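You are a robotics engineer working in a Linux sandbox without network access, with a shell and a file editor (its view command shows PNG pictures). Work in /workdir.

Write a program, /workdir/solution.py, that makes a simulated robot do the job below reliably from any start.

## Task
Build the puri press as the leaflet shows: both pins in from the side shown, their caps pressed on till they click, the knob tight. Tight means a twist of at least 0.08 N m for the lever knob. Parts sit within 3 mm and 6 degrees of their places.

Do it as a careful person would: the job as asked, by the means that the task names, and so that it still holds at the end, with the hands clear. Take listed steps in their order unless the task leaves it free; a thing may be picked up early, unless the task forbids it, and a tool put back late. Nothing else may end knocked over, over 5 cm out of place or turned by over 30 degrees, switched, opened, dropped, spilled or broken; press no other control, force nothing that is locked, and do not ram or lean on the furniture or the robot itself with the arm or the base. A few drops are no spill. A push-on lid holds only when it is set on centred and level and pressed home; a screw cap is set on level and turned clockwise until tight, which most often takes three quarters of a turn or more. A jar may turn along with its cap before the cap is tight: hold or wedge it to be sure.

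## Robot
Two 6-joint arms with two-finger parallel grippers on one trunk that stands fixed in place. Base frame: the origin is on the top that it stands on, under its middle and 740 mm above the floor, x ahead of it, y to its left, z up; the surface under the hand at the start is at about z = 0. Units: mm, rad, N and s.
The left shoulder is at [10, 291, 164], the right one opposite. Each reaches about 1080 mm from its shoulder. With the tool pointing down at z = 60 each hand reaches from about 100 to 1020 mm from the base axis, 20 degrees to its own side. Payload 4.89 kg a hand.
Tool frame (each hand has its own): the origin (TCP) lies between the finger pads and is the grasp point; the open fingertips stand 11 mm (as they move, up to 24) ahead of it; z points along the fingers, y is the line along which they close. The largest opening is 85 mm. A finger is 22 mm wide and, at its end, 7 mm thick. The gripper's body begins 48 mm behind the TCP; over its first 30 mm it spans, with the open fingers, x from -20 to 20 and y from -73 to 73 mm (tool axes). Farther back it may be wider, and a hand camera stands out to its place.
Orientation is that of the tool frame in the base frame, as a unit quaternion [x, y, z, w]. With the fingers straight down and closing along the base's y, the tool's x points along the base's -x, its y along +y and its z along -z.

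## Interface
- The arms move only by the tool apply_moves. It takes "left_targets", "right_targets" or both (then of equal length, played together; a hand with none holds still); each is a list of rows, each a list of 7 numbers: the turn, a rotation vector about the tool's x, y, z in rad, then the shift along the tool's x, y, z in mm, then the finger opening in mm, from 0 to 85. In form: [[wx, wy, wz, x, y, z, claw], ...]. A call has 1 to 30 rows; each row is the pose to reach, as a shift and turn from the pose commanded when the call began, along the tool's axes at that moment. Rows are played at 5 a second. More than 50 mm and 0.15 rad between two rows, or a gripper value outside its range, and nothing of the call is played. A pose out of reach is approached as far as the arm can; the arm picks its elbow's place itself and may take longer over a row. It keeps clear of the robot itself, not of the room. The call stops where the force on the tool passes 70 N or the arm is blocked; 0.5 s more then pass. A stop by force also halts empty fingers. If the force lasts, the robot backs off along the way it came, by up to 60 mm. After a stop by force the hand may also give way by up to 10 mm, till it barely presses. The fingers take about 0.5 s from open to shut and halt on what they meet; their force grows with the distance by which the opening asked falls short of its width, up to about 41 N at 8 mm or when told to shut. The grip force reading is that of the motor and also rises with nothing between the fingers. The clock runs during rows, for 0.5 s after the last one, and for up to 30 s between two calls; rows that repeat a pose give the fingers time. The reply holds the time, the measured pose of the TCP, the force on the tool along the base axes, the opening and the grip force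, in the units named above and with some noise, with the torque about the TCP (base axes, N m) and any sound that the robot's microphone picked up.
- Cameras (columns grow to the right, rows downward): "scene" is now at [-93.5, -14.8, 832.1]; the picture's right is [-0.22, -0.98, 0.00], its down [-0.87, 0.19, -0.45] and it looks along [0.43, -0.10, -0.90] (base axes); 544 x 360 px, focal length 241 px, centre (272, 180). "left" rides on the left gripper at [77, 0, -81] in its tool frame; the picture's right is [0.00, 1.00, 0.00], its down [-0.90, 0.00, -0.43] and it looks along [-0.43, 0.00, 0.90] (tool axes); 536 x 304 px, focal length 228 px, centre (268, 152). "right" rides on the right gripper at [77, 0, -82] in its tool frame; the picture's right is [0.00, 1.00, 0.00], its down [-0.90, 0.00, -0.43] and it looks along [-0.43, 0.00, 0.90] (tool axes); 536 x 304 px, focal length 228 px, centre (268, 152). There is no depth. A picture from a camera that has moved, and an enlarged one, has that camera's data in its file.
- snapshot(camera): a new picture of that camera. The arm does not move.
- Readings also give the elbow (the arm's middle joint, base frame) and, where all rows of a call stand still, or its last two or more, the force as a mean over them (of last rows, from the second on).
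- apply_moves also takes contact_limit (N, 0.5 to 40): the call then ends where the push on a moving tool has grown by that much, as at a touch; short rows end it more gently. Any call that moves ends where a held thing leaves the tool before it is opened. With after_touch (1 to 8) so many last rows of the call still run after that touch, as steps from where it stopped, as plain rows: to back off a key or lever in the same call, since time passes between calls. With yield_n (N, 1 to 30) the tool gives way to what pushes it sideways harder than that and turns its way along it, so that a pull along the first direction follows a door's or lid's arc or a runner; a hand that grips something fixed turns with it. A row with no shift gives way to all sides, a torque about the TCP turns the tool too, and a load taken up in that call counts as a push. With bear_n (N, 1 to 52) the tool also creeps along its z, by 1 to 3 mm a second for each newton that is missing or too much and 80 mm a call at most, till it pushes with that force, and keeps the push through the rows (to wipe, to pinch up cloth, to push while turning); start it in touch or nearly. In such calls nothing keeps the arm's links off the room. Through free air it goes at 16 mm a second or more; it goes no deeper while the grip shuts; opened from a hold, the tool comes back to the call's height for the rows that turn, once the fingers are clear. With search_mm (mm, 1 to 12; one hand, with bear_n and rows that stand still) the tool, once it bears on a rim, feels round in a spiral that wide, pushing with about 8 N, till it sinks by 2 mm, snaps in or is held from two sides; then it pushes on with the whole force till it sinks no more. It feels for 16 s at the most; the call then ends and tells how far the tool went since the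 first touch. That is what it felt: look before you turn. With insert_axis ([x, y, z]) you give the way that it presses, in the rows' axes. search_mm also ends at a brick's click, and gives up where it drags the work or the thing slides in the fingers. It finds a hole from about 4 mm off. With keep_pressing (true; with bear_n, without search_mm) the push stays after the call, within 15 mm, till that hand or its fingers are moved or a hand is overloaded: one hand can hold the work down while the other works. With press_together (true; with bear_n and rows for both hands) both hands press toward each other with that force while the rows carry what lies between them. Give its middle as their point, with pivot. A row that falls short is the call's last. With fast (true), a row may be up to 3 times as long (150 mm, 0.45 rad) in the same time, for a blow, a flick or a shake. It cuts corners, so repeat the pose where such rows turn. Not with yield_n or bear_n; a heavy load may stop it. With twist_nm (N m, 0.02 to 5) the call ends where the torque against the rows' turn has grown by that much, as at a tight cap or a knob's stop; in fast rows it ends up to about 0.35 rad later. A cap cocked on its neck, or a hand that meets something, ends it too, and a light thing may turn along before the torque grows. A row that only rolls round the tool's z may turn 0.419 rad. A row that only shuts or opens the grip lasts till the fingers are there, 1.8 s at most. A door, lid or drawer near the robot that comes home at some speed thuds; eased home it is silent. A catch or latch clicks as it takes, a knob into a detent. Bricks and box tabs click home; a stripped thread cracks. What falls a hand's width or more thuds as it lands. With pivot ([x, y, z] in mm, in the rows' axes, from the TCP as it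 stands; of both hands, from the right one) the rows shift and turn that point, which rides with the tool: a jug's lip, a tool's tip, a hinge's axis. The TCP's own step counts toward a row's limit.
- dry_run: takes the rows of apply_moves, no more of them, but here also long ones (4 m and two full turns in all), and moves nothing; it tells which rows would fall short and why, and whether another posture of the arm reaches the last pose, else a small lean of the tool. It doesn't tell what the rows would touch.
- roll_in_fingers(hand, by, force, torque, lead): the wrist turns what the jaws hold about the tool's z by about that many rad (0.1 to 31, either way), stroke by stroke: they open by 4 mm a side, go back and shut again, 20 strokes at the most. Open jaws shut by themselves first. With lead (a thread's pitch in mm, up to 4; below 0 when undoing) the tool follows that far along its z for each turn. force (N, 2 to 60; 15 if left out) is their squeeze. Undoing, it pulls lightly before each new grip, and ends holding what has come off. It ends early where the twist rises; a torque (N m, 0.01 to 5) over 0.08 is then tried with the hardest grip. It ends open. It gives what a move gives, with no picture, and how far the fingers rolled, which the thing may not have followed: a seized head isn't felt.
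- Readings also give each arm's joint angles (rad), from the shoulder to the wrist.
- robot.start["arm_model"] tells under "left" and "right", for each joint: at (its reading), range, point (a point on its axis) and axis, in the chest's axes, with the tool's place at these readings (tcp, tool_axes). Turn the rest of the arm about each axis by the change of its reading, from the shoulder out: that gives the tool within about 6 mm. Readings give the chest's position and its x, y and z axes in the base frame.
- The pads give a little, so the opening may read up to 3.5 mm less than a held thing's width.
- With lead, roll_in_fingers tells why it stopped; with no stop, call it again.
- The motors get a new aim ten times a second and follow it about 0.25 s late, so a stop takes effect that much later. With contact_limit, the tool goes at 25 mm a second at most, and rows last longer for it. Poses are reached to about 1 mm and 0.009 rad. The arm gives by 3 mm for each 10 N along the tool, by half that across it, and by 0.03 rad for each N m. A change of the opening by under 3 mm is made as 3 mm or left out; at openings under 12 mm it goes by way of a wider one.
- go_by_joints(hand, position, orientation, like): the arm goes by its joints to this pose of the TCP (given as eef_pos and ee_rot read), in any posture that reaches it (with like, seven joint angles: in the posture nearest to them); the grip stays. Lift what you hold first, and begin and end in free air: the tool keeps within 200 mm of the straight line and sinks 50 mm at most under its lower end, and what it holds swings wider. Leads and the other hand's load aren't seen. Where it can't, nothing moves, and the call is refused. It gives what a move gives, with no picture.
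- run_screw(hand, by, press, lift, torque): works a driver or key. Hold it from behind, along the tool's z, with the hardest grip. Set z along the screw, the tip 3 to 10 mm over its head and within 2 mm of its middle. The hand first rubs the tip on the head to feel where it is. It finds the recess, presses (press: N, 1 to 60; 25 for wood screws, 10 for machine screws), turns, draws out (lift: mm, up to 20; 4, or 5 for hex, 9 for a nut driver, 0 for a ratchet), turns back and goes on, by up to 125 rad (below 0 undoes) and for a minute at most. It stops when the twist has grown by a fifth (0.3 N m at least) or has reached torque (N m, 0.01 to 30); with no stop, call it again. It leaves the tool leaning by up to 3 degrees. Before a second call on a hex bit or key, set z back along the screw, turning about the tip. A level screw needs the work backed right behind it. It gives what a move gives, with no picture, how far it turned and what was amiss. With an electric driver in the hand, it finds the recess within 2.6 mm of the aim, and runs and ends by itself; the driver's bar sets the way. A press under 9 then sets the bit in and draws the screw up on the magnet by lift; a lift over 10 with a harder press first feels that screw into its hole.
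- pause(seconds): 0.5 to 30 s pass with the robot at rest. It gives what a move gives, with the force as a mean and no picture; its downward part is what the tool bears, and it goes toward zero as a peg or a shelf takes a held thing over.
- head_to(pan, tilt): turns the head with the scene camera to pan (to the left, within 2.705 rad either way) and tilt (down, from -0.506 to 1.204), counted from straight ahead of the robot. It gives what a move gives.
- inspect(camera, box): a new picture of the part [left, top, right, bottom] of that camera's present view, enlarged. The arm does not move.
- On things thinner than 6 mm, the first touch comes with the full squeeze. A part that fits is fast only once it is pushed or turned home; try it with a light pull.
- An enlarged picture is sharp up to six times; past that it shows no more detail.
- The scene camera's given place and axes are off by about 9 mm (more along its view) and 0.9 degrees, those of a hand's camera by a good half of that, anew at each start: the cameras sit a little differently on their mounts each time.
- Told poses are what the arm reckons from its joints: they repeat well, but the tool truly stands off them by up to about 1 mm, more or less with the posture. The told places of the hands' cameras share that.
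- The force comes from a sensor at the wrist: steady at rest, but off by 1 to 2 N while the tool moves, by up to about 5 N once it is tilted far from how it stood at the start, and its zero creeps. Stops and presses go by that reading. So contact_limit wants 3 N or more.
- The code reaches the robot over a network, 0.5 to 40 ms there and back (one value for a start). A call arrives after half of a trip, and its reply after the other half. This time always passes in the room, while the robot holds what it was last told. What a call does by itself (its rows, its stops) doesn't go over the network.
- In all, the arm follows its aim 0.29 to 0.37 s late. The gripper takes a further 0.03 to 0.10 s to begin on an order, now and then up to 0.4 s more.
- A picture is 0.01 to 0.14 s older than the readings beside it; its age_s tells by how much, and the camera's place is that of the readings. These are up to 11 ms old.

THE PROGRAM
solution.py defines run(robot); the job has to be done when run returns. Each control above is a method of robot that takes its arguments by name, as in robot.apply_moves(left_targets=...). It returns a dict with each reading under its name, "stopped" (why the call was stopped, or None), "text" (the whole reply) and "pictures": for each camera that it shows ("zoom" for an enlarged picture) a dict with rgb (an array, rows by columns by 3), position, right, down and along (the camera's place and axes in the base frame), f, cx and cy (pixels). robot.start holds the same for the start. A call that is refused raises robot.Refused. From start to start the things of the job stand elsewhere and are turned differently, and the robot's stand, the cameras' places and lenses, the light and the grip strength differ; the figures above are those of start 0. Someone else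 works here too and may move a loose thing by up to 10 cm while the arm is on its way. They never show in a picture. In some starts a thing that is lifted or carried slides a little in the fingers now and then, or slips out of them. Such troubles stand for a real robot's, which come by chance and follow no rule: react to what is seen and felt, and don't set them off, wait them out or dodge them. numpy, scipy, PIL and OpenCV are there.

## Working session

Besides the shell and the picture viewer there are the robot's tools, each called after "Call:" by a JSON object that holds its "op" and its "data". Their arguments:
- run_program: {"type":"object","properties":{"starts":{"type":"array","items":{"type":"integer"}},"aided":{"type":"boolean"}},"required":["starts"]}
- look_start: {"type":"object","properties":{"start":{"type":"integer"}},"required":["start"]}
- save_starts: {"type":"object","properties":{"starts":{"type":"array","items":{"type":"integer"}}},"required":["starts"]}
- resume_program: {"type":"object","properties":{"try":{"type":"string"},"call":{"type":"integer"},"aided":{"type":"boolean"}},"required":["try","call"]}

Start 0 reads:
clock: 0.0
left_eef_pos: [554.9, 82.7, 356.4]
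left_ee_rot: [0.0, 1.0, 0.0, 0.0]
left_contact_force: [0.0, 0.0, 0.0]
left_torque: [0.0, 0.0, 0.0]
left_opening: 85.2
left_grasp_force: 0.1
left_joint angles: [0.374, 0.22, 0.0, 1.302, 1.522, 1.571, 0.372]
left_elbow: [143.1, 379.8, 579.0]
right_eef_pos: [548.9, -367.2, 364.9]
right_ee_rot: [-0.001, 1.0, -0.002, 0.001]
right_contact_force: [0.0, 0.0, 0.0]
right_torque: [0.0, 0.0, 0.0]
right_opening: 85.2
right_grasp_force: 0.0
right_joint angles: [-0.168, -0.044, 0.0, 1.569, 1.525, 1.574, -0.168]
right_elbow: [43.0, -409.8, 588.8]
chest position: [0.1, -0.0, 163.9]
chest axes: [[1.0, 0.0004, 0.0], [-0.0004, 1.0, 0.0], [0.0, 0.0, 1.0]]
head pan, tilt: [-0.218, 1.11]
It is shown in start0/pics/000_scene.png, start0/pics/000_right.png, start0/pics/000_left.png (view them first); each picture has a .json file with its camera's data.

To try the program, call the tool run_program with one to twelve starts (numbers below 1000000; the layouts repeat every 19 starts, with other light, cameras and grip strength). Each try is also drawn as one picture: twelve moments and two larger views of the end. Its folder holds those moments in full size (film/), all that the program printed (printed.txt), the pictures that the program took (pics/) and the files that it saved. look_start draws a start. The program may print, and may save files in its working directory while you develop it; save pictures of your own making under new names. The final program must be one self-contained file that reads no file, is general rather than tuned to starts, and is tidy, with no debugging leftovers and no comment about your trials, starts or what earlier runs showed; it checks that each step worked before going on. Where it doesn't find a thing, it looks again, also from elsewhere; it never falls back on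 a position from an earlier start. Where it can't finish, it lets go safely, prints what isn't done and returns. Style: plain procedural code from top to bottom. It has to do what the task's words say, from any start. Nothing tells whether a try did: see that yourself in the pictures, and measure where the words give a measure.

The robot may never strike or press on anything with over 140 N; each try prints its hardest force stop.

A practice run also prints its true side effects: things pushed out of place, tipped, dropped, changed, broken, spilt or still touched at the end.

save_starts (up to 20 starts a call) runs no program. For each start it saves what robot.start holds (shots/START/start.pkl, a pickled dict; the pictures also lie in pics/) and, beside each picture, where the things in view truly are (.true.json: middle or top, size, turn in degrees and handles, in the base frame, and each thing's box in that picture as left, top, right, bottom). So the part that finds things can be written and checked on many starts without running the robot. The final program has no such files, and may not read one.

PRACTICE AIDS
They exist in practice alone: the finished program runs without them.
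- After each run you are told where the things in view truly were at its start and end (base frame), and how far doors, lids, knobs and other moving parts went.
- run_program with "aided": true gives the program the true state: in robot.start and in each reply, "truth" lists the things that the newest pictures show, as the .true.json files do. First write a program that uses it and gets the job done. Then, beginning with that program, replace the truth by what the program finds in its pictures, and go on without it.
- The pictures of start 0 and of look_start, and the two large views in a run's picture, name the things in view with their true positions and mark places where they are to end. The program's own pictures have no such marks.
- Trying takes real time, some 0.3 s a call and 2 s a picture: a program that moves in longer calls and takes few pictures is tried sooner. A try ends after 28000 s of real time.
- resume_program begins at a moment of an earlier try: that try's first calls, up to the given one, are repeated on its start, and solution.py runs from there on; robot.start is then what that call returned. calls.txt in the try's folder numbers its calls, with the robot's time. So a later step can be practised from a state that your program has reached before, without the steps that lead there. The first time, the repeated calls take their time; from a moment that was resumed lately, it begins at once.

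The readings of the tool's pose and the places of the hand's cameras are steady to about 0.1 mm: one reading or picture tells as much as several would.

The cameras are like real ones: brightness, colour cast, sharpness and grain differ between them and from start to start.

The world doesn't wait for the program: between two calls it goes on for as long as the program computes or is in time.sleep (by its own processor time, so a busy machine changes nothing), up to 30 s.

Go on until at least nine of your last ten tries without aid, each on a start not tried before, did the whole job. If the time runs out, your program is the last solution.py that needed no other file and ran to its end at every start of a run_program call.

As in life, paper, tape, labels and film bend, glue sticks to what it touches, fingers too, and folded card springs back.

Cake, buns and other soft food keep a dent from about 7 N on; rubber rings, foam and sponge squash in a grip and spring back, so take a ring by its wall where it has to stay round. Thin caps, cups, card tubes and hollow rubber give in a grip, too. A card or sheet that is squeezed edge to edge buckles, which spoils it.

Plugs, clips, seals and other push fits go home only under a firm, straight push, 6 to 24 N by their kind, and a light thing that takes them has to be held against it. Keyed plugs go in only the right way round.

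```bash
cd /workdir; ls -laR . | head -50; cat start0/pics/*.json; nproc; free -g; python3 -c "import cv2, numpy, scipy; print(cv2.__version__, numpy.__version__, scipy.__version__)"
```

```text
.:
total 16
drwxr-xr-x  4 agent agent 4096 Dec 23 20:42 .
drwxr-xr-x 22 root  root  4096 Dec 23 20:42 ..
drwxr-xr-x  2 agent agent 4096 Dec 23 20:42 pics
drwxr-xr-x  3 agent agent 4096 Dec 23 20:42 start0

./pics:
total 8
drwxr-xr-x 2 agent agent 4096 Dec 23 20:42 .
drwxr-xr-x 4 agent agent 4096 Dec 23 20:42 ..

./start0:
total 12
drwxr-xr-x 3 agent agent 4096 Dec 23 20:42 .
drwxr-xr-x 4 agent agent 4096 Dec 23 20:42 ..
drwxr-xr-x 2 agent agent 4096 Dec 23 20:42 pics

./start0/pics:
total 748
drwxr-xr-x 2 agent agent   4096 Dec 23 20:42 .
drwxr-xr-x 3 agent agent   4096 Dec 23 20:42 ..
-rw-r--r-- 1 agent agent    192 Jan  1  1970 000_left.json
-rw-r--r-- 1 agent agent 217548 Jan  1  1970 000_left.png
-rw-r--r-- 1 agent agent    195 Jan  1  1970 000_right.json
-rw-r--r-- 1 agent agent 196970 Jan  1  1970 000_right.png
-rw-r--r-- 1 agent agent    194 Jan  1  1970 000_scene.json
-rw-r--r-- 1 agent agent 321385 Jan  1  1970 000_scene.png
{"position": [478.4, 83.6, 437.2], "right": [0.0001, 1.0, -0.0008], "down": [0.9026, 0.0003, 0.4306], "along": [0.4306, -0.0007, -0.9026], "f": 227.9, "cx": 268.0, "cy": 152.0, "age_s": 0.087}{"position": [472.3, -366.5, 446.1], "right": [-0.0014, 1.0, -0.0033], "down": [0.9021, 0.0027, 0.4316], "along": [0.4316, -0.0024, -0.9021], "f": 227.9, "cx": 268.0, "cy": 152.0, "age_s": 0.081}{"position": [-93.5, -14.8, 832.1], "right": [-0.2157, -0.9765, 0.0], "down": [-0.8745, 0.1932, -0.445], "along": [0.4345, -0.096, -0.8955], "f": 240.7, "cx": 272.0, "cy": 180.0, "age_s": 0.069}2
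               total        used        free      shared  buff/cache   available
Mem:               3           0           3           0           0           3
Swap:              0           0           0
4.12.0 2.3.5 1.16.1
```

View /workdir/start0/pics/000_scene.png

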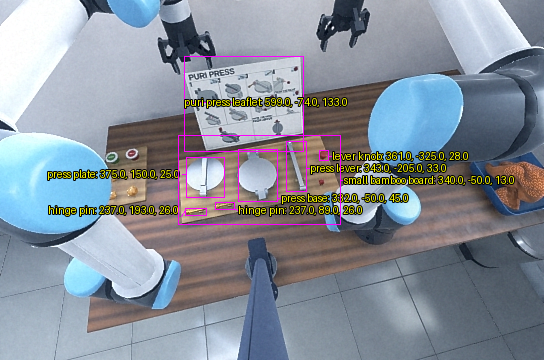

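View /workdir/start0/pics/000_right.png

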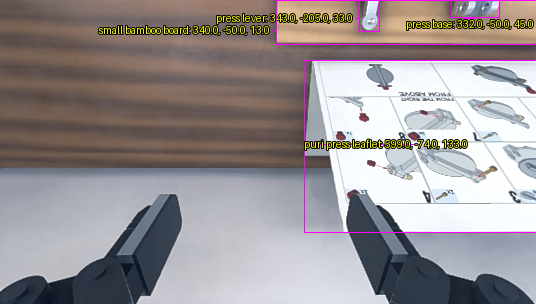

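View /workdir/start0/pics/000_left.png

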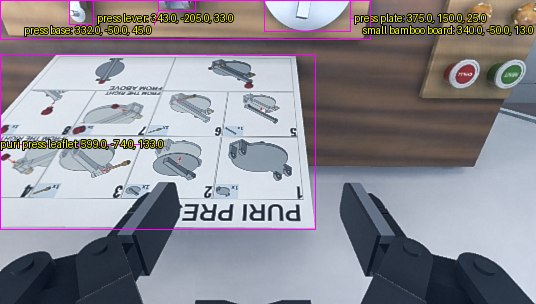

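Call:
{"op": "save_starts", "data": {"starts": [0,1,2,3,4,5,6,7,8,9,10,11,12,13,14,15,16,17,18]}}

```text
shots/0: start.pkl, pics/000_scene.true.json, pics/000_right.true.json, pics/000_left.true.json
shots/1: start.pkl, pics/000_scene.true.json, pics/000_right.true.json, pics/000_left.true.json
shots/2: start.pkl, pics/000_scene.true.json, pics/000_right.true.json, pics/000_left.true.json
shots/3: start.pkl, pics/000_scene.true.json, pics/000_right.true.json, pics/000_left.true.json
shots/4: start.pkl, pics/000_scene.true.json, pics/000_right.true.json, pics/000_left.true.json
shots/5: start.pkl, pics/000_scene.true.json, pics/000_right.true.json, pics/000_left.true.json
shots/6: start.pkl, pics/000_scene.true.json, pics/000_right.true.json, pics/000_left.true.json
shots/7: start.pkl, pics/000_scene.true.json, pics/000_right.true.json, pics/000_left.true.json
shots/8: start.pkl, pics/000_scene.true.json, pics/000_right.true.json, pics/000_left.true.json
shots/9: start.pkl, pics/000_scene.true.json, pics/000_right.true.json, pics/000_left.true.json
shots/10: start.pkl, pics/000_scene.true.json, pics/000_right.true.json, pics/000_left.true.json
shots/11: start.pkl, pics/000_scene.true.json, pics/000_right.true.json, pics/000_left.true.json
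shots/12: start.pkl, pics/000_scene.true.json, pics/000_right.true.json, pics/000_left.true.json
shots/13: start.pkl, pics/000_scene.true.json, pics/000_right.true.json, pics/000_left.true.json
shots/14: start.pkl, pics/000_scene.true.json, pics/000_right.true.json, pics/000_left.true.json
shots/15: start.pkl, pics/000_scene.true.json, pics/000_right.true.json, pics/000_left.true.json
shots/16: start.pkl, pics/000_scene.true.json, pics/000_right.true.json, pics/000_left.true.json
shots/17: start.pkl, pics/000_scene.true.json, pics/000_right.true.json, pics/000_left.true.json
shots/18: start.pkl, pics/000_scene.true.json, pics/000_right.true.json, pics/000_left.true.json
```

```bash
cd /workdir; ls shots/0 shots/0/pics; cat shots/0/pics/000_scene.true.json; echo; python3 -c "
import pickle
d=pickle.load(open('shots/0/start.pkl','rb'))
for k,v in d.items():
    if k=='pictures':
        for c,p in v.items(): print(c,{a:(b if a!='rgb' else b.shape) for a,b in p.items()})
    else: print(k,':',v)
"
```

```text
shots/0:
pics
start.pkl

shots/0/pics:
000_left.json
000_left.png
000_left.true.json
000_right.json
000_right.png
000_right.true.json
000_scene.json
000_scene.png
000_scene.true.json
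{"time_s": 0.0, "things": [{"name": "press plate", "centre": [375.0, 150.0, 25.0], "size": [150.0, 178.0, 26.0], "yaw": 82.0, "tilt": 0, "foot_top_z": [12.0, 38.0], "box": [186, 157, 224, 197]}, {"name": "press lever", "centre": [343.0, -205.0, 33.0], "size": [24.0, 227.0, 30.0], "yaw": -90.0, "tilt": 0, "foot_top_z": [18.0, 48.0], "box": [286, 141, 306, 191]}, {"name": "hinge pin", "centre": [237.0, 193.0, 26.0], "size": [16.0, 16.0, 70.0], "yaw": -85.0, "tilt": 90, "foot_top_z": [18.0, 34.0], "box": [185, 208, 206, 215]}, {"name": "hinge pin", "centre": [237.0, 89.0, 26.0], "size": [16.0, 16.0, 70.0], "yaw": -85.0, "tilt": 90, "foot_top_z": [18.0, 34.0], "box": [215, 202, 234, 209]}, {"name": "lever knob", "centre": [361.0, -325.0, 28.0], "size": [32.0, 32.0, 32.0], "yaw": 124.0, "tilt": 0, "foot_top_z": [12.0, 44.0], "box": [319, 150, 328, 160]}, {"name": "puri press leaflet", "centre": [599.0, -74.0, 133.0], "size": [420.0, 193.0, 265.0], "yaw": -90.0, "tilt": 0, "foot_top_z": [0.0, 265.0], "box": [184, 56, 303, 151]}, {"name": "press base", "centre": [332.0, -50.0, 45.0], "size": [150.0, 208.0, 65.0], "yaw": -90.0, "tilt": 0, "foot_top_z": [12.0, 77.0], "box": [238, 149, 277, 201]}, {"name": "small bamboo board", "centre": [340.0, -50.0, 13.0], "size": [600.0, 270.0, 26.0], "yaw": -90.0, "tilt": 0, "foot_top_z": [0.0, 26.0], "box": [178, 135, 340, 224]}]}
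stopped : None
text : clock: 0.0
left_eef_pos: [554.9, 82.7, 356.4]
left_ee_rot: [0.0, 1.0, 0.0, 0.0]
left_contact_force: [0.0, 0.0, 0.0]
left_torque: [0.0, 0.0, 0.0]
left_opening: 85.2
left_grasp_force: 0.1
left_joint angles: [0.374, 0.22, 0.0, 1.302, 1.522, 1.571, 0.372]
left_elbow: [143.1, 379.8, 579.0]
right_eef_pos: [548.9, -367.2, 364.9]
right_ee_rot: [-0.001, 1.0, -0.002, 0.001]
right_contact_force: [0.0, 0.0, 0.0]
right_torque: [0.0, 0.0, 0.0]
right_opening: 85.2
right_grasp_force: 0.0
right_joint angles: [-0.168, -0.044, 0.0, 1.569, 1.525, 1.574, -0.168]
right_elbow: [43.0, -409.8, 588.8]
chest position: [0.1, -0.0, 163.9]
chest axes: [[1.0, 0.0004, 0.0], [-0.0004, 1.0, 0.0], [0.0, 0.0, 1.0]]
head pan, tilt: [-0.218, 1.11]
clock : 0.0
left_eef_pos : [554.9, 82.7, 356.4]
left_ee_rot : [0.0, 1.0, 0.0, 0.0]
left_contact_force : [0.0, 0.0, 0.0]
left_torque : [0.0, 0.0, 0.0]
left_opening : 85.2
left_grasp_force : 0.1
left_joint angles : [0.374, 0.22, 0.0, 1.302, 1.522, 1.571, 0.372]
left_elbow : [143.1, 379.8, 579.0]
right_eef_pos : [548.9, -367.2, 364.9]
right_ee_rot : [-0.001, 1.0, -0.002, 0.001]
right_contact_force : [0.0, 0.0, 0.0]
right_torque : [0.0, 0.0, 0.0]
right_opening : 85.2
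right_grasp_force : 0.0
right_joint angles : [-0.168, -0.044, 0.0, 1.569, 1.525, 1.574, -0.168]
right_elbow : [43.0, -409.8, 588.8]
chest position : [0.1, -0.0, 163.9]
chest axes : [[1.0, 0.0004, 0.0], [-0.0004, 1.0, 0.0], [0.0, 0.0, 1.0]]
head pan, tilt : [-0.218, 1.11]
scene {'position': array([-93.5, -14.8, 832.1]), 'right': array([-0.2157, -0.9765,  0.    ]), 'down': array([-0.8745,  0.1932, -0.445 ]), 'along': array([ 0.4345, -0.096 , -0.8955]), 'f': 240.7, 'cx': 272.0, 'cy': 180.0, 'age_s': 0.069, 'rgb': (360, 544, 3)}
right {'position': array([ 472.3, -366.5,  446.1]), 'right': array([-0.0014,  1.    , -0.0033]), 'down': array([0.9021, 0.0027, 0.4316]), 'along': array([ 0.4316, -0.0024, -0.9021]), 'f': 227.9, 'cx': 268.0, 'cy': 152.0, 'age_s': 0.081, 'rgb': (304, 536, 3)}
left {'position': array([478.4,  83.6, 437.2]), 'right': array([ 1.e-04,  1.e+00, -8.e-04]), 'down': array([9.026e-01, 3.000e-04, 4.306e-01]), 'along': array([ 4.306e-01, -7.000e-04, -9.026e-01]), 'f': 227.9, 'cx': 268.0, 'cy': 152.0, 'age_s': 0.087, 'rgb': (304, 536, 3)}
arm_model : {'left': {'at': [0.3728, 0.21921, 0.0, 1.30202, 1.5214, 1.57027, 0.37245], 'range': [[-2.96706, 2.96706], [-1.65806, 1.95477], [0.0, 0.0], [0.03491, 2.86234], [-1.15192, 4.76475], [-2.96706, 2.96706], [-3.05433, 3.05433]], 'point': [[60.0, 420.0, 0.0], [9.7, 291.5, 0.0], [9.7, 291.5, 0.0], [143.5, 379.8, 414.9], [508.1, 237.2, 434.3], [461.9, 119.0, 434.3], [555.0, 82.5, 334.3]], 'axis': [[0.0, 0.0, -1.0], [0.3642, 0.9313, 0.0], [0.0, 0.0, 0.0], [0.3642, 0.9313, 0.0], [-0.3642, -0.9313, 0.0], [0.9313, -0.3642, 0.0003], [0.0, 0.0006, 1.0]], 'slides': [False, False, False, False, False, False, False], 'tcp': [555.0, 82.4, 192.3], 'tool_axes': [[-1.0, 0.0004, 0.0], [0.0004, 1.0, -0.0006], [0.0, -0.0006, -1.0]]}, 'right':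 {'at': [-0.1672, -0.04433, 0.0, 1.56888, 1.52612, 1.57394, -0.16808], 'range': [[-2.96706, 2.96706], [-1.65806, 1.95477], [0.0, 0.0], [0.03491, 2.86234], [-1.15192, 4.76475], [-2.96706, 2.96706], [-3.05433, 3.05433]], 'point': [[60.0, -420.0, 0.0], [83.0, -283.9, 0.0], [83.0, -283.9, 0.0], [42.6, -410.0, 424.6], [428.7, -475.1, 442.8], [449.8, -349.9, 442.8], [548.5, -366.9, 343.0]], 'axis': [[0.0, 0.0, 1.0], [0.1664, 0.9861, 0.0], [0.0, 0.0, 0.0], [0.1664, 0.9861, 0.0], [-0.1664, -0.9861, 0.0], [-0.986, 0.1664, -0.0017], [0.0012, -0.0033, -1.0]], 'slides': [False, False, False, False, False, False, False], 'tcp': [548.7, -367.4, 200.9], 'tool_axes': [[-1.0, -0.0009, -0.0012], [-0.0009, 1.0, -0.0033], [0.0012, -0.0033, -1.0]]}}
```

```bash
cd /workdir; python3 -c "
import json,pickle
for s in range(19):
    d=pickle.load(open(f'shots/{s}/start.pkl','rb'))
    print('---',s, d['left_eef_pos'],d['right_eef_pos'],d['chest position'],d['head pan, tilt'], d['pictures']['scene']['f'], d['pictures']['left']['f'])
    seen={}
    for c in ['scene','left','right']:
      for t in json.load(open(f'shots/{s}/pics/000_{c}.true.json'))['things']:
        seen[(t['name'],tuple(t['centre']))]=t
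    for k in sorted(seen):
        t=seen[k]
        print('  ',t['name'],t['centre'],t['size'],t['yaw'],t['tilt'],t['foot_top_z'], {a:b for a,b in t.items() if a not in ('name','centre','size','yaw','tilt','foot_top_z','box')})
"
python3 -c "
from PIL import Image
W=Image.new('RGB',(544*4,360*5))
for s in range(19):
    W.paste(Image.open(f'/workdir/shots/{s}/pics/000_scene.png'),(544*(s%4),360*(s//4)))
W.save('/workdir/pics/all_scene.png')
"
```

```text
--- 0 [554.9, 82.7, 356.4] [548.9, -367.2, 364.9] [0.1, -0.0, 163.9] [-0.218, 1.11] 240.7 227.9
   hinge pin [237.0, 89.0, 26.0] [16.0, 16.0, 70.0] -85.0 90 [18.0, 34.0] {}
   hinge pin [237.0, 193.0, 26.0] [16.0, 16.0, 70.0] -85.0 90 [18.0, 34.0] {}
   lever knob [361.0, -325.0, 28.0] [32.0, 32.0, 32.0] 124.0 0 [12.0, 44.0] {}
   press base [332.0, -50.0, 45.0] [150.0, 208.0, 65.0] -90.0 0 [12.0, 77.0] {}
   press lever [343.0, -205.0, 33.0] [24.0, 227.0, 30.0] -90.0 0 [18.0, 48.0] {}
   press plate [375.0, 150.0, 25.0] [150.0, 178.0, 26.0] 82.0 0 [12.0, 38.0] {}
   puri press leaflet [599.0, -74.0, 133.0] [420.0, 193.0, 265.0] -90.0 0 [0.0, 265.0] {}
   small bamboo board [340.0, -50.0, 13.0] [600.0, 270.0, 26.0] -90.0 0 [0.0, 26.0] {}
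--- 1 [559.2, 245.9, 304.0] [518.6, -214.3, 296.9] [0.0, 0.1, 164.1] [-0.04, 1.114] 208.8 227.9
   egg pakoda [318.0, 471.0, 25.0] [42.0, 38.0, 26.0] 160.0 0 [12.0, 38.0] {}
   egg pakoda [394.0, 471.0, 25.0] [42.0, 38.0, 26.0] -60.0 0 [12.0, 38.0] {}
   egg pakoda [394.0, 549.0, 25.0] [42.0, 38.0, 26.0] -130.0 0 [12.0, 38.0] {}
   green chutney pot [478.0, 549.0, 26.0] [46.0, 46.0, 27.0] -90.0 0 [12.0, 39.0] {}
   hinge pin [187.0, 139.0, 26.0] [16.0, 16.0, 70.0] -85.0 90 [18.0, 34.0] {}
   hinge pin [187.0, 243.0, 26.0] [16.0, 16.0, 70.0] -85.0 90 [18.0, 34.0] {}
   lever knob [409.0, -251.0, 28.0] [32.0, 32.0, 32.0] 141.0 0 [12.0, 44.0] {}
   platter [400.0, 510.0, 6.0] [165.0, 250.0, 12.0] -90.0 0 [0.0, 12.0] {}
   press base [282.0, 0.0, 45.0] [150.0, 208.0, 65.0] -90.0 0 [12.0, 77.0] {}
   press lever [293.0, -155.0, 33.0] [24.0, 227.0, 30.0] -90.0 0 [18.0, 48.0] {}
   press plate [319.0, 195.0, 25.0] [150.0, 178.0, 26.0] -90.0 0 [12.0, 38.0] {}
   puri press leaflet [558.0, -2.0, 133.0] [420.0, 193.0, 265.0] -89.0 0 [0.0, 265.0] {}
   red chutney pot [478.0, 471.0, 26.0] [46.0, 46.0, 27.0] -90.0 0 [12.0, 39.0] {}
   small bamboo board [290.0, 0.0, 13.0] [600.0, 270.0, 26.0] -90.0 0 [0.0, 26.0] {}
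--- 2 [484.4, 367.7, 268.3] [531.2, -179.4, 340.9] [-0.1, 0.1, 164.1] [0.084, 1.189] 248.3 227.9
   egg pakoda [268.0, 521.0, 25.0] [42.0, 38.0, 26.0] 160.0 0 [12.0, 38.0] {}
   egg pakoda [344.0, 521.0, 25.0] [42.0, 38.0, 26.0] -60.0 0 [12.0, 38.0] {}
   egg pakoda [344.0, 599.0, 25.0] [42.0, 38.0, 26.0] -130.0 0 [12.0, 38.0] {}
   green chutney pot [428.0, 599.0, 26.0] [46.0, 46.0, 27.0] -90.0 0 [12.0, 39.0] {}
   hinge pin [137.0, 189.0, 26.0] [16.0, 16.0, 70.0] -85.0 90 [18.0, 34.0] {}
   lever knob [347.0, -211.0, 28.0] [32.0, 32.0, 32.0] -108.0 0 [12.0, 44.0] {}
   pin cap [149.0, -183.0, 28.0] [18.0, 18.0, 16.0] 0.0 90 [18.0, 38.0] {}
   platter [350.0, 560.0, 6.0] [165.0, 250.0, 12.0] -90.0 0 [0.0, 12.0] {}
   press lever [200.0, -143.0, 25.0] [24.0, 227.0, 30.0] -87.0 0 [10.0, 40.0] {}
   press plate [269.0, 245.0, 25.0] [150.0, 178.0, 26.0] -90.0 0 [12.0, 38.0] {}
   puri press leaflet [510.0, 134.0, 133.0] [420.0, 193.0, 265.0] -90.0 0 [0.0, 265.0] {}
   red chutney pot [428.0, 521.0, 26.0] [46.0, 46.0, 27.0] -90.0 0 [12.0, 39.0] {}
--- 3 [638.1, 154.1, 272.6] [612.9, -401.5, 363.6] [-0.1, -0.0, 163.7] [0.014, 1.143] 219.5 227.9
   egg pakoda [368.0, 371.0, 25.0] [42.0, 38.0, 26.0] 160.0 0 [12.0, 38.0] {}
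   egg pakoda [444.0, 371.0, 25.0] [42.0, 38.0, 26.0] -60.0 0 [12.0, 38.0] {}
   egg pakoda [444.0, 449.0, 25.0] [42.0, 38.0, 26.0] -130.0 0 [12.0, 38.0] {}
   green chutney pot [528.0, 449.0, 26.0] [46.0, 46.0, 27.0] -90.0 0 [12.0, 39.0] {}
   hinge pin [237.0, 39.0, 26.0] [16.0, 16.0, 70.0] -85.0 90 [18.0, 34.0] {}
   hinge pin [237.0, 143.0, 26.0] [16.0, 16.0, 70.0] -85.0 90 [18.0, 34.0] {}
   lever knob [327.0, -220.0, 28.0] [32.0, 32.0, 32.0] 169.0 0 [12.0, 44.0] {}
   platter [450.0, 410.0, 6.0] [165.0, 250.0, 12.0] -90.0 0 [0.0, 12.0] {}
   press lever [292.0, -384.0, 25.0] [24.0, 227.0, 30.0] -86.0 0 [10.0, 40.0] {}
   press plate [369.0, 95.0, 25.0] [150.0, 178.0, 26.0] -90.0 0 [12.0, 38.0] {}
   puri press leaflet [603.0, -168.0, 133.0] [420.0, 193.0, 265.0] -87.0 0 [0.0, 265.0] {}
   red chutney pot [528.0, 371.0, 26.0] [46.0, 46.0, 27.0] -90.0 0 [12.0, 39.0] {}
--- 4 [507.1, 239.4, 325.4] [539.7, -152.6, 270.5] [-0.0, 0.1, 163.9] [0.274, 1.133] 222.0 227.9
   egg pakoda [318.0, 471.0, 25.0] [42.0, 38.0, 26.0] 160.0 0 [12.0, 38.0] {}
   egg pakoda [394.0, 471.0, 25.0] [42.0, 38.0, 26.0] -60.0 0 [12.0, 38.0] {}
   egg pakoda [394.0, 549.0, 25.0] [42.0, 38.0, 26.0] -130.0 0 [12.0, 38.0] {}
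   green chutney pot [478.0, 549.0, 26.0] [46.0, 46.0, 27.0] -90.0 0 [12.0, 39.0] {}
   hinge pin [187.0, 139.0, 26.0] [16.0, 16.0, 70.0] -85.0 90 [18.0, 34.0] {}
   hinge pin [187.0, 243.0, 26.0] [16.0, 16.0, 70.0] -85.0 90 [18.0, 34.0] {}
   lever knob [386.0, -202.0, 28.0] [32.0, 32.0, 32.0] 78.0 0 [12.0, 44.0] {}
   platter [400.0, 510.0, 6.0] [165.0, 250.0, 12.0] -90.0 0 [0.0, 12.0] {}
   press base [282.0, 0.0, 45.0] [150.0, 208.0, 65.0] -90.0 0 [12.0, 77.0] {}
   press lever [293.0, -155.0, 33.0] [24.0, 227.0, 30.0] -90.0 0 [18.0, 48.0] {}
   press plate [330.0, 231.0, 25.0] [150.0, 178.0, 26.0] 16.0 0 [12.0, 38.0] {}
   puri press leaflet [557.0, -13.0, 133.0] [420.0, 193.0, 265.0] -87.0 0 [0.0, 265.0] {}
   red chutney pot [478.0, 471.0, 26.0] [46.0, 46.0, 27.0] -90.0 0 [12.0, 39.0] {}
   small bamboo board [290.0, 0.0, 13.0] [600.0, 270.0, 26.0] -90.0 0 [0.0, 26.0] {}
--- 5 [546.3, 127.0, 335.9] [552.1, -322.9, 285.6] [-0.1, -0.1, 164.0] [0.145, 1.114] 235.8 227.9
   egg pakoda [444.0, 421.0, 25.0] [42.0, 38.0, 26.0] -60.0 0 [12.0, 38.0] {}
   hinge pin [237.0, 89.0, 26.0] [16.0, 16.0, 70.0] -85.0 90 [18.0, 34.0] {}
   hinge pin [237.0, 193.0, 26.0] [16.0, 16.0, 70.0] -85.0 90 [18.0, 34.0] {}
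   lever knob [450.0, -224.0, 28.0] [32.0, 32.0, 32.0] -61.0 0 [12.0, 44.0] {}
   press base [332.0, -50.0, 45.0] [150.0, 208.0, 65.0] -90.0 0 [12.0, 77.0] {}
   press lever [300.0, -193.0, 32.0] [24.0, 227.0, 30.0] 103.0 3 [12.0, 53.0] {}
   press plate [365.0, 180.0, 25.0] [150.0, 178.0, 26.0] 75.0 0 [12.0, 38.0] {}
   puri press leaflet [600.0, -44.0, 133.0] [420.0, 193.0, 265.0] -93.0 0 [0.0, 265.0] {}
   red chutney pot [528.0, 421.0, 26.0] [46.0, 46.0, 27.0] -90.0 0 [12.0, 39.0] {}
   small bamboo board [340.0, -50.0, 13.0] [600.0, 270.0, 26.0] -90.0 0 [0.0, 26.0] {}
--- 6 [552.8, 95.9, 280.3] [509.4, -437.7, 297.7] [-0.0, 0.0, 164.0] [0.075, 1.189] 248.2 227.9
   hinge pin [137.0, 89.0, 26.0] [16.0, 16.0, 70.0] -85.0 90 [18.0, 34.0] {}
   hinge pin [137.0, 193.0, 26.0] [16.0, 16.0, 70.0] -85.0 90 [18.0, 34.0] {}
   lever knob [262.0, -330.0, 28.0] [32.0, 32.0, 32.0] 12.0 0 [12.0, 44.0] {}
   press base [232.0, -50.0, 45.0] [150.0, 208.0, 65.0] -90.0 0 [12.0, 77.0] {}
   press lever [243.0, -205.0, 33.0] [24.0, 227.0, 30.0] -90.0 0 [18.0, 48.0] {}
   press plate [250.0, 145.0, 25.0] [150.0, 178.0, 26.0] -8.0 0 [12.0, 38.0] {}
   puri press leaflet [513.0, -59.0, 133.0] [420.0, 193.0, 265.0] -90.0 0 [0.0, 265.0] {}
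   red chutney pot [428.0, 421.0, 26.0] [46.0, 46.0, 27.0] -90.0 0 [12.0, 39.0] {}
   small bamboo board [240.0, -50.0, 13.0] [600.0, 270.0, 26.0] -90.0 0 [0.0, 26.0] {}
--- 7 [534.9, 169.8, 266.2] [613.5, -320.3, 289.7] [-0.0, -0.2, 163.9] [-0.047, 1.086] 214.1 227.9
   egg pakoda [318.0, 471.0, 25.0] [42.0, 38.0, 26.0] 160.0 0 [12.0, 38.0] {}
   egg pakoda [394.0, 471.0, 25.0] [42.0, 38.0, 26.0] -60.0 0 [12.0, 38.0] {}
   hinge pin [187.0, 139.0, 26.0] [16.0, 16.0, 70.0] -85.0 90 [18.0, 34.0] {}
   hinge pin [187.0, 243.0, 26.0] [16.0, 16.0, 70.0] -85.0 90 [18.0, 34.0] {}
   lever knob [303.0, -277.0, 28.0] [32.0, 32.0, 32.0] 57.0 0 [12.0, 44.0] {}
   platter [400.0, 510.0, 6.0] [165.0, 250.0, 12.0] -90.0 0 [0.0, 12.0] {}
   press base [282.0, 0.0, 45.0] [150.0, 208.0, 65.0] -90.0 0 [12.0, 77.0] {}
   press lever [280.0, -149.0, 33.0] [24.0, 227.0, 30.0] -89.0 0 [18.0, 48.0] {}
   press plate [319.0, 195.0, 25.0] [150.0, 178.0, 26.0] -90.0 0 [12.0, 38.0] {}
   puri press leaflet [557.0, -46.0, 133.0] [420.0, 193.0, 265.0] -90.0 0 [0.0, 265.0] {}
   red chutney pot [478.0, 471.0, 26.0] [46.0, 46.0, 27.0] -90.0 0 [12.0, 39.0] {}
   small bamboo board [290.0, 0.0, 13.0] [600.0, 270.0, 26.0] -90.0 0 [0.0, 26.0] {}
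--- 8 [550.0, 259.3, 276.4] [601.4, -298.1, 348.8] [-0.1, -0.0, 163.9] [-0.105, 1.061] 242.4 227.9
   egg pakoda [368.0, 471.0, 25.0] [42.0, 38.0, 26.0] 160.0 0 [12.0, 38.0] {}
   egg pakoda [368.0, 549.0, 25.0] [42.0, 38.0, 26.0] 90.0 0 [12.0, 38.0] {}
   egg pakoda [444.0, 471.0, 25.0] [42.0, 38.0, 26.0] -60.0 0 [12.0, 38.0] {}
   egg pakoda [444.0, 549.0, 25.0] [42.0, 38.0, 26.0] -130.0 0 [12.0, 38.0] {}
   green chutney pot [528.0, 549.0, 26.0] [46.0, 46.0, 27.0] -90.0 0 [12.0, 39.0] {}
   hinge pin [237.0, 139.0, 26.0] [16.0, 16.0, 70.0] -85.0 90 [18.0, 34.0] {}
   hinge pin [237.0, 243.0, 26.0] [16.0, 16.0, 70.0] -85.0 90 [18.0, 34.0] {}
   lever knob [537.0, -268.0, 16.0] [32.0, 32.0, 32.0] 108.0 180 [0.0, 32.0] {}
   platter [450.0, 510.0, 6.0] [165.0, 250.0, 12.0] -90.0 0 [0.0, 12.0] {}
   press base [332.0, 0.0, 45.0] [150.0, 208.0, 65.0] -90.0 0 [12.0, 77.0] {}
   press lever [362.0, -161.0, 33.0] [24.0, 227.0, 30.0] -105.0 0 [18.0, 48.0] {}
   press plate [374.0, 200.0, 25.0] [150.0, 178.0, 26.0] 17.0 0 [12.0, 38.0] {}
   puri press leaflet [608.0, -5.0, 133.0] [420.0, 193.0, 265.0] -91.0 0 [0.0, 265.0] {}
   red chutney pot [528.0, 471.0, 26.0] [46.0, 46.0, 27.0] -90.0 0 [12.0, 39.0] {}
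   small bamboo board [340.0, 0.0, 13.0] [600.0, 270.0, 26.0] -90.0 0 [0.0, 26.0] {}
--- 9 [613.4, 226.5, 341.2] [613.0, -207.1, 321.4] [-0.1, -0.0, 163.8] [-0.38, 1.201] 217.0 227.9
   hinge pin [187.0, 139.0, 26.0] [16.0, 16.0, 70.0] -85.0 90 [18.0, 34.0] {}
   hinge pin [187.0, 243.0, 26.0] [16.0, 16.0, 70.0] -85.0 90 [18.0, 34.0] {}
   lever knob [305.0, -221.0, 28.0] [32.0, 32.0, 32.0] 56.0 0 [12.0, 44.0] {}
   press lever [293.0, -155.0, 33.0] [24.0, 227.0, 30.0] -90.0 0 [18.0, 48.0] {}
   press plate [319.0, 195.0, 25.0] [150.0, 178.0, 26.0] -90.0 0 [12.0, 38.0] {}
   puri press leaflet [546.0, 29.0, 133.0] [420.0, 193.0, 265.0] -88.0 0 [0.0, 265.0] {}
   red chutney pot [478.0, 471.0, 26.0] [46.0, 46.0, 27.0] -90.0 0 [12.0, 39.0] {}
--- 10 [533.2, 175.5, 307.7] [501.2, -252.7, 311.1] [0.0, 0.2, 163.9] [0.229, 1.185] 210.7 227.9
   hinge pin [137.0, 139.0, 26.0] [16.0, 16.0, 70.0] -85.0 90 [18.0, 34.0] {}
   hinge pin [137.0, 243.0, 26.0] [16.0, 16.0, 70.0] -85.0 90 [18.0, 34.0] {}
   lever knob [308.0, -266.0, 28.0] [32.0, 32.0, 32.0] 91.0 0 [12.0, 44.0] {}
   press base [232.0, 0.0, 45.0] [150.0, 208.0, 65.0] -90.0 0 [12.0, 77.0] {}
   press lever [243.0, -155.0, 33.0] [24.0, 227.0, 30.0] -90.0 0 [18.0, 48.0] {}
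   press plate [269.0, 195.0, 25.0] [150.0, 178.0, 26.0] -90.0 0 [12.0, 38.0] {}
   puri press leaflet [496.0, 44.0, 133.0] [420.0, 193.0, 265.0] -90.0 0 [0.0, 265.0] {}
   red chutney pot [428.0, 471.0, 26.0] [46.0, 46.0, 27.0] -90.0 0 [12.0, 39.0] {}
--- 11 [432.0, 357.0, 321.9] [544.0, -136.5, 281.9] [0.1, -0.2, 164.0] [0.073, 1.161] 208.0 227.9
   egg pakoda [268.0, 521.0, 25.0] [42.0, 38.0, 26.0] 160.0 0 [12.0, 38.0] {}
   egg pakoda [268.0, 599.0, 25.0] [42.0, 38.0, 26.0] 90.0 0 [12.0, 38.0] {}
   egg pakoda [344.0, 521.0, 25.0] [42.0, 38.0, 26.0] -60.0 0 [12.0, 38.0] {}
   egg pakoda [344.0, 599.0, 25.0] [42.0, 38.0, 26.0] -130.0 0 [12.0, 38.0] {}
   green chutney pot [428.0, 599.0, 26.0] [46.0, 46.0, 27.0] -90.0 0 [12.0, 39.0] {}
   hinge pin [137.0, 189.0, 26.0] [16.0, 16.0, 70.0] -85.0 90 [18.0, 34.0] {}
   lever knob [329.0, -161.0, 28.0] [32.0, 32.0, 32.0] -16.0 0 [12.0, 44.0] {}
   platter [350.0, 560.0, 6.0] [165.0, 250.0, 12.0] -90.0 0 [0.0, 12.0] {}
   press base [232.0, 50.0, 45.0] [150.0, 208.0, 65.0] -90.0 0 [12.0, 77.0] {}
   press lever [243.0, -105.0, 33.0] [24.0, 227.0, 30.0] -90.0 0 [18.0, 48.0] {}
   press plate [269.0, 245.0, 25.0] [150.0, 178.0, 26.0] -90.0 0 [12.0, 38.0] {}
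   puri press leaflet [493.0, 119.0, 133.0] [420.0, 193.0, 265.0] -91.0 0 [0.0, 265.0] {}
   red chutney pot [428.0, 521.0, 26.0] [46.0, 46.0, 27.0] -90.0 0 [12.0, 39.0] {}
--- 12 [669.4, 357.8, 265.8] [540.0, -152.3, 329.5] [0.1, -0.2, 164.2] [0.068, 1.094] 244.8 227.9
   egg pakoda [444.0, 521.0, 25.0] [42.0, 38.0, 26.0] -60.0 0 [12.0, 38.0] {}
   green chutney pot [528.0, 599.0, 26.0] [46.0, 46.0, 27.0] -90.0 0 [12.0, 39.0] {}
   hinge pin [237.0, 189.0, 26.0] [16.0, 16.0, 70.0] -85.0 90 [18.0, 34.0] {}
   hinge pin [237.0, 293.0, 26.0] [16.0, 16.0, 70.0] -85.0 90 [18.0, 34.0] {}
   lever knob [407.0, -232.0, 28.0] [32.0, 32.0, 32.0] 98.0 0 [12.0, 44.0] {}
   platter [450.0, 560.0, 6.0] [165.0, 250.0, 12.0] -90.0 0 [0.0, 12.0] {}
   press base [332.0, 50.0, 45.0] [150.0, 208.0, 65.0] -90.0 0 [12.0, 77.0] {}
   press lever [343.0, -105.0, 33.0] [24.0, 227.0, 30.0] -90.0 0 [18.0, 48.0] {}
   press plate [369.0, 245.0, 25.0] [150.0, 178.0, 26.0] -90.0 0 [12.0, 38.0] {}
   puri press leaflet [606.0, 90.0, 133.0] [420.0, 193.0, 265.0] -91.0 0 [0.0, 265.0] {}
   red chutney pot [528.0, 521.0, 26.0] [46.0, 46.0, 27.0] -90.0 0 [12.0, 39.0] {}
   small bamboo board [340.0, 50.0, 13.0] [600.0, 270.0, 26.0] -90.0 0 [0.0, 26.0] {}
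--- 13 [462.5, 317.6, 282.5] [545.4, -132.2, 260.3] [0.1, -0.1, 164.0] [-0.209, 1.107] 213.9 227.9
   egg pakoda [268.0, 521.0, 25.0] [42.0, 38.0, 26.0] 160.0 0 [12.0, 38.0] {}
   egg pakoda [268.0, 599.0, 25.0] [42.0, 38.0, 26.0] 90.0 0 [12.0, 38.0] {}
   egg pakoda [344.0, 521.0, 25.0] [42.0, 38.0, 26.0] -60.0 0 [12.0, 38.0] {}
   egg pakoda [344.0, 599.0, 25.0] [42.0, 38.0, 26.0] -130.0 0 [12.0, 38.0] {}
   green chutney pot [428.0, 599.0, 26.0] [46.0, 46.0, 27.0] -90.0 0 [12.0, 39.0] {}
   hinge pin [137.0, 189.0, 26.0] [16.0, 16.0, 70.0] -85.0 90 [18.0, 34.0] {}
   lever knob [374.0, -237.0, 28.0] [32.0, 32.0, 32.0] -3.0 0 [12.0, 44.0] {}
   platter [350.0, 560.0, 6.0] [165.0, 250.0, 12.0] -90.0 0 [0.0, 12.0] {}
   press base [232.0, 50.0, 45.0] [150.0, 208.0, 65.0] -90.0 0 [12.0, 77.0] {}
   press lever [243.0, -105.0, 33.0] [24.0, 227.0, 30.0] -90.0 0 [18.0, 48.0] {}
   press plate [269.0, 245.0, 25.0] [150.0, 178.0, 26.0] -90.0 0 [12.0, 38.0] {}
   puri press leaflet [519.0, -7.0, 133.0] [420.0, 193.0, 265.0] -89.0 0 [0.0, 265.0] {}
   red chutney pot [428.0, 521.0, 26.0] [46.0, 46.0, 27.0] -90.0 0 [12.0, 39.0] {}
   small bamboo board [240.0, 50.0, 13.0] [600.0, 270.0, 26.0] -90.0 0 [0.0, 26.0] {}
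--- 14 [485.0, 281.7, 352.3] [538.7, -156.6, 319.6] [0.1, 0.1, 163.9] [0.152, 1.063] 270.1 227.9
   egg pakoda [368.0, 521.0, 25.0] [42.0, 38.0, 26.0] 160.0 0 [12.0, 38.0] {}
   egg pakoda [444.0, 521.0, 25.0] [42.0, 38.0, 26.0] -60.0 0 [12.0, 38.0] {}
   hinge pin [237.0, 189.0, 26.0] [16.0, 16.0, 70.0] -85.0 90 [18.0, 34.0] {}
   hinge pin [237.0, 293.0, 26.0] [16.0, 16.0, 70.0] -85.0 90 [18.0, 34.0] {}
   lever knob [354.0, -226.0, 28.0] [32.0, 32.0, 32.0] 143.0 0 [12.0, 44.0] {}
   pin cap [249.0, -183.0, 28.0] [18.0, 18.0, 16.0] 0.0 90 [18.0, 38.0] {}
   pin cap [309.0, -183.0, 28.0] [18.0, 18.0, 16.0] 0.0 90 [18.0, 38.0] {}
   platter [450.0, 560.0, 6.0] [165.0, 250.0, 12.0] -90.0 0 [0.0, 12.0] {}
   press base [332.0, 50.0, 45.0] [150.0, 208.0, 65.0] -90.0 0 [12.0, 77.0] {}
   press lever [343.0, -105.0, 33.0] [24.0, 227.0, 30.0] -90.0 0 [18.0, 48.0] {}
   press plate [377.0, 269.0, 25.0] [150.0, 178.0, 26.0] -84.0 0 [12.0, 38.0] {}
   puri press leaflet [590.0, 101.0, 133.0] [420.0, 193.0, 265.0] -89.0 0 [0.0, 265.0] {}
   red chutney pot [528.0, 521.0, 26.0] [46.0, 46.0, 27.0] -90.0 0 [12.0, 39.0] {}
   small bamboo board [340.0, 50.0, 13.0] [600.0, 270.0, 26.0] -90.0 0 [0.0, 26.0] {}
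--- 15 [504.8, 245.0, 267.1] [541.9, -273.8, 308.1] [-0.1, 0.2, 163.8] [0.115, 1.19] 250.8 227.9
   egg pakoda [268.0, 471.0, 25.0] [42.0, 38.0, 26.0] 160.0 0 [12.0, 38.0] {}
   egg pakoda [344.0, 471.0, 25.0] [42.0, 38.0, 26.0] -60.0 0 [12.0, 38.0] {}
   egg pakoda [344.0, 549.0, 25.0] [42.0, 38.0, 26.0] -130.0 0 [12.0, 38.0] {}
   green chutney pot [428.0, 549.0, 26.0] [46.0, 46.0, 27.0] -90.0 0 [12.0, 39.0] {}
   hinge pin [137.0, 139.0, 26.0] [16.0, 16.0, 70.0] -85.0 90 [18.0, 34.0] {}
   hinge pin [137.0, 243.0, 26.0] [16.0, 16.0, 70.0] -85.0 90 [18.0, 34.0] {}
   lever knob [356.0, -245.0, 28.0] [32.0, 32.0, 32.0] 7.0 0 [12.0, 44.0] {}
   pin cap [149.0, -233.0, 28.0] [18.0, 18.0, 16.0] 0.0 90 [18.0, 38.0] {}
   pin cap [209.0, -233.0, 28.0] [18.0, 18.0, 16.0] 0.0 90 [18.0, 38.0] {}
   platter [350.0, 510.0, 6.0] [165.0, 250.0, 12.0] -90.0 0 [0.0, 12.0] {}
   press base [232.0, 0.0, 45.0] [150.0, 208.0, 65.0] -90.0 0 [12.0, 77.0] {}
   press lever [195.0, -150.0, 33.0] [24.0, 227.0, 30.0] 112.0 3 [12.0, 54.0] {}
   press plate [269.0, 195.0, 25.0] [150.0, 178.0, 26.0] -90.0 0 [12.0, 38.0] {}
   puri press leaflet [515.0, -28.0, 133.0] [420.0, 193.0, 265.0] -90.0 0 [0.0, 265.0] {}
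   red chutney pot [428.0, 471.0, 26.0] [46.0, 46.0, 27.0] -90.0 0 [12.0, 39.0] {}
   small bamboo board [240.0, 0.0, 13.0] [600.0, 270.0, 26.0] -90.0 0 [0.0, 26.0] {}
--- 16 [537.4, 161.2, 303.2] [580.8, -313.9, 311.5] [-0.1, -0.0, 163.9] [-0.115, 1.059] 224.4 227.9
   egg pakoda [368.0, 421.0, 25.0] [42.0, 38.0, 26.0] 160.0 0 [12.0, 38.0] {}
   egg pakoda [444.0, 421.0, 25.0] [42.0, 38.0, 26.0] -60.0 0 [12.0, 38.0] {}
   egg pakoda [444.0, 499.0, 25.0] [42.0, 38.0, 26.0] -130.0 0 [12.0, 38.0] {}
   green chutney pot [528.0, 499.0, 26.0] [46.0, 46.0, 27.0] -90.0 0 [12.0, 39.0] {}
   hinge pin [237.0, 89.0, 26.0] [16.0, 16.0, 70.0] -98.0 90 [18.0, 34.0] {}
   hinge pin [237.0, 193.0, 26.0] [16.0, 16.0, 70.0] -67.0 90 [18.0, 34.0] {}
   lever knob [467.0, -314.0, 28.0] [32.0, 32.0, 32.0] 162.0 0 [12.0, 44.0] {}
   platter [450.0, 460.0, 6.0] [165.0, 250.0, 12.0] -90.0 0 [0.0, 12.0] {}
   press base [332.0, -50.0, 45.0] [150.0, 208.0, 65.0] -90.0 0 [12.0, 77.0] {}
   press lever [313.0, -197.0, 34.0] [24.0, 227.0, 30.0] 89.0 1 [17.0, 50.0] {}
   press plate [369.0, 145.0, 25.0] [150.0, 178.0, 26.0] -90.0 0 [12.0, 38.0] {}
   puri press leaflet [599.0, -16.0, 133.0] [420.0, 193.0, 265.0] -89.0 0 [0.0, 265.0] {}
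   red chutney pot [528.0, 421.0, 26.0] [46.0, 46.0, 27.0] -90.0 0 [12.0, 39.0] {}
   small bamboo board [340.0, -50.0, 13.0] [600.0, 270.0, 26.0] -90.0 0 [0.0, 26.0] {}
--- 17 [625.2, 308.2, 350.3] [530.7, -300.2, 352.5] [0.0, 0.1, 164.1] [0.321, 1.164] 204.0 227.9
   egg pakoda [368.0, 471.0, 25.0] [42.0, 38.0, 26.0] 160.0 0 [12.0, 38.0] {}
   egg pakoda [444.0, 471.0, 25.0] [42.0, 38.0, 26.0] -60.0 0 [12.0, 38.0] {}
   green chutney pot [528.0, 549.0, 26.0] [46.0, 46.0, 27.0] -90.0 0 [12.0, 39.0] {}
   hinge pin [237.0, 139.0, 26.0] [16.0, 16.0, 70.0] -85.0 90 [18.0, 34.0] {}
   hinge pin [237.0, 243.0, 26.0] [16.0, 16.0, 70.0] -85.0 90 [18.0, 34.0] {}
   lever knob [341.0, -275.0, 28.0] [32.0, 32.0, 32.0] -95.0 0 [12.0, 44.0] {}
   platter [450.0, 510.0, 6.0] [165.0, 250.0, 12.0] -90.0 0 [0.0, 12.0] {}
   press lever [343.0, -155.0, 33.0] [24.0, 227.0, 30.0] -90.0 0 [18.0, 48.0] {}
   press plate [369.0, 195.0, 25.0] [150.0, 178.0, 26.0] -90.0 0 [12.0, 38.0] {}
   puri press leaflet [610.0, -2.0, 133.0] [420.0, 193.0, 265.0] -92.0 0 [0.0, 265.0] {}
   red chutney pot [528.0, 471.0, 26.0] [46.0, 46.0, 27.0] -90.0 0 [12.0, 39.0] {}
--- 18 [613.8, 274.4, 277.0] [483.6, -284.5, 286.8] [-0.1, -0.0, 164.1] [-0.194, 1.148] 212.1 227.9
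   egg pakoda [318.0, 471.0, 25.0] [42.0, 38.0, 26.0] 160.0 0 [12.0, 38.0] {}
   egg pakoda [394.0, 471.0, 25.0] [42.0, 38.0, 26.0] -60.0 0 [12.0, 38.0] {}
   egg pakoda [394.0, 549.0, 25.0] [42.0, 38.0, 26.0] -130.0 0 [12.0, 38.0] {}
   green chutney pot [478.0, 549.0, 26.0] [46.0, 46.0, 27.0] -90.0 0 [12.0, 39.0] {}
   hinge pin [187.0, 139.0, 26.0] [16.0, 16.0, 70.0] -85.0 90 [18.0, 34.0] {}
   hinge pin [187.0, 243.0, 26.0] [16.0, 16.0, 70.0] -85.0 90 [18.0, 34.0] {}
   lever knob [288.0, -288.0, 28.0] [32.0, 32.0, 32.0] 146.0 0 [12.0, 44.0] {}
   platter [400.0, 510.0, 6.0] [165.0, 250.0, 12.0] -90.0 0 [0.0, 12.0] {}
   press base [282.0, 0.0, 45.0] [150.0, 208.0, 65.0] -90.0 0 [12.0, 77.0] {}
   press lever [293.0, -155.0, 33.0] [24.0, 227.0, 30.0] -90.0 0 [18.0, 48.0] {}
   press plate [319.0, 195.0, 25.0] [150.0, 178.0, 26.0] -90.0 0 [12.0, 38.0] {}
   puri press leaflet [554.0, 42.0, 133.0] [420.0, 193.0, 265.0] -86.0 0 [0.0, 265.0] {}
   red chutney pot [478.0, 471.0, 26.0] [46.0, 46.0, 27.0] -90.0 0 [12.0, 39.0] {}
   small bamboo board [290.0, 0.0, 13.0] [600.0, 270.0, 26.0] -90.0 0 [0.0, 26.0] {}
```

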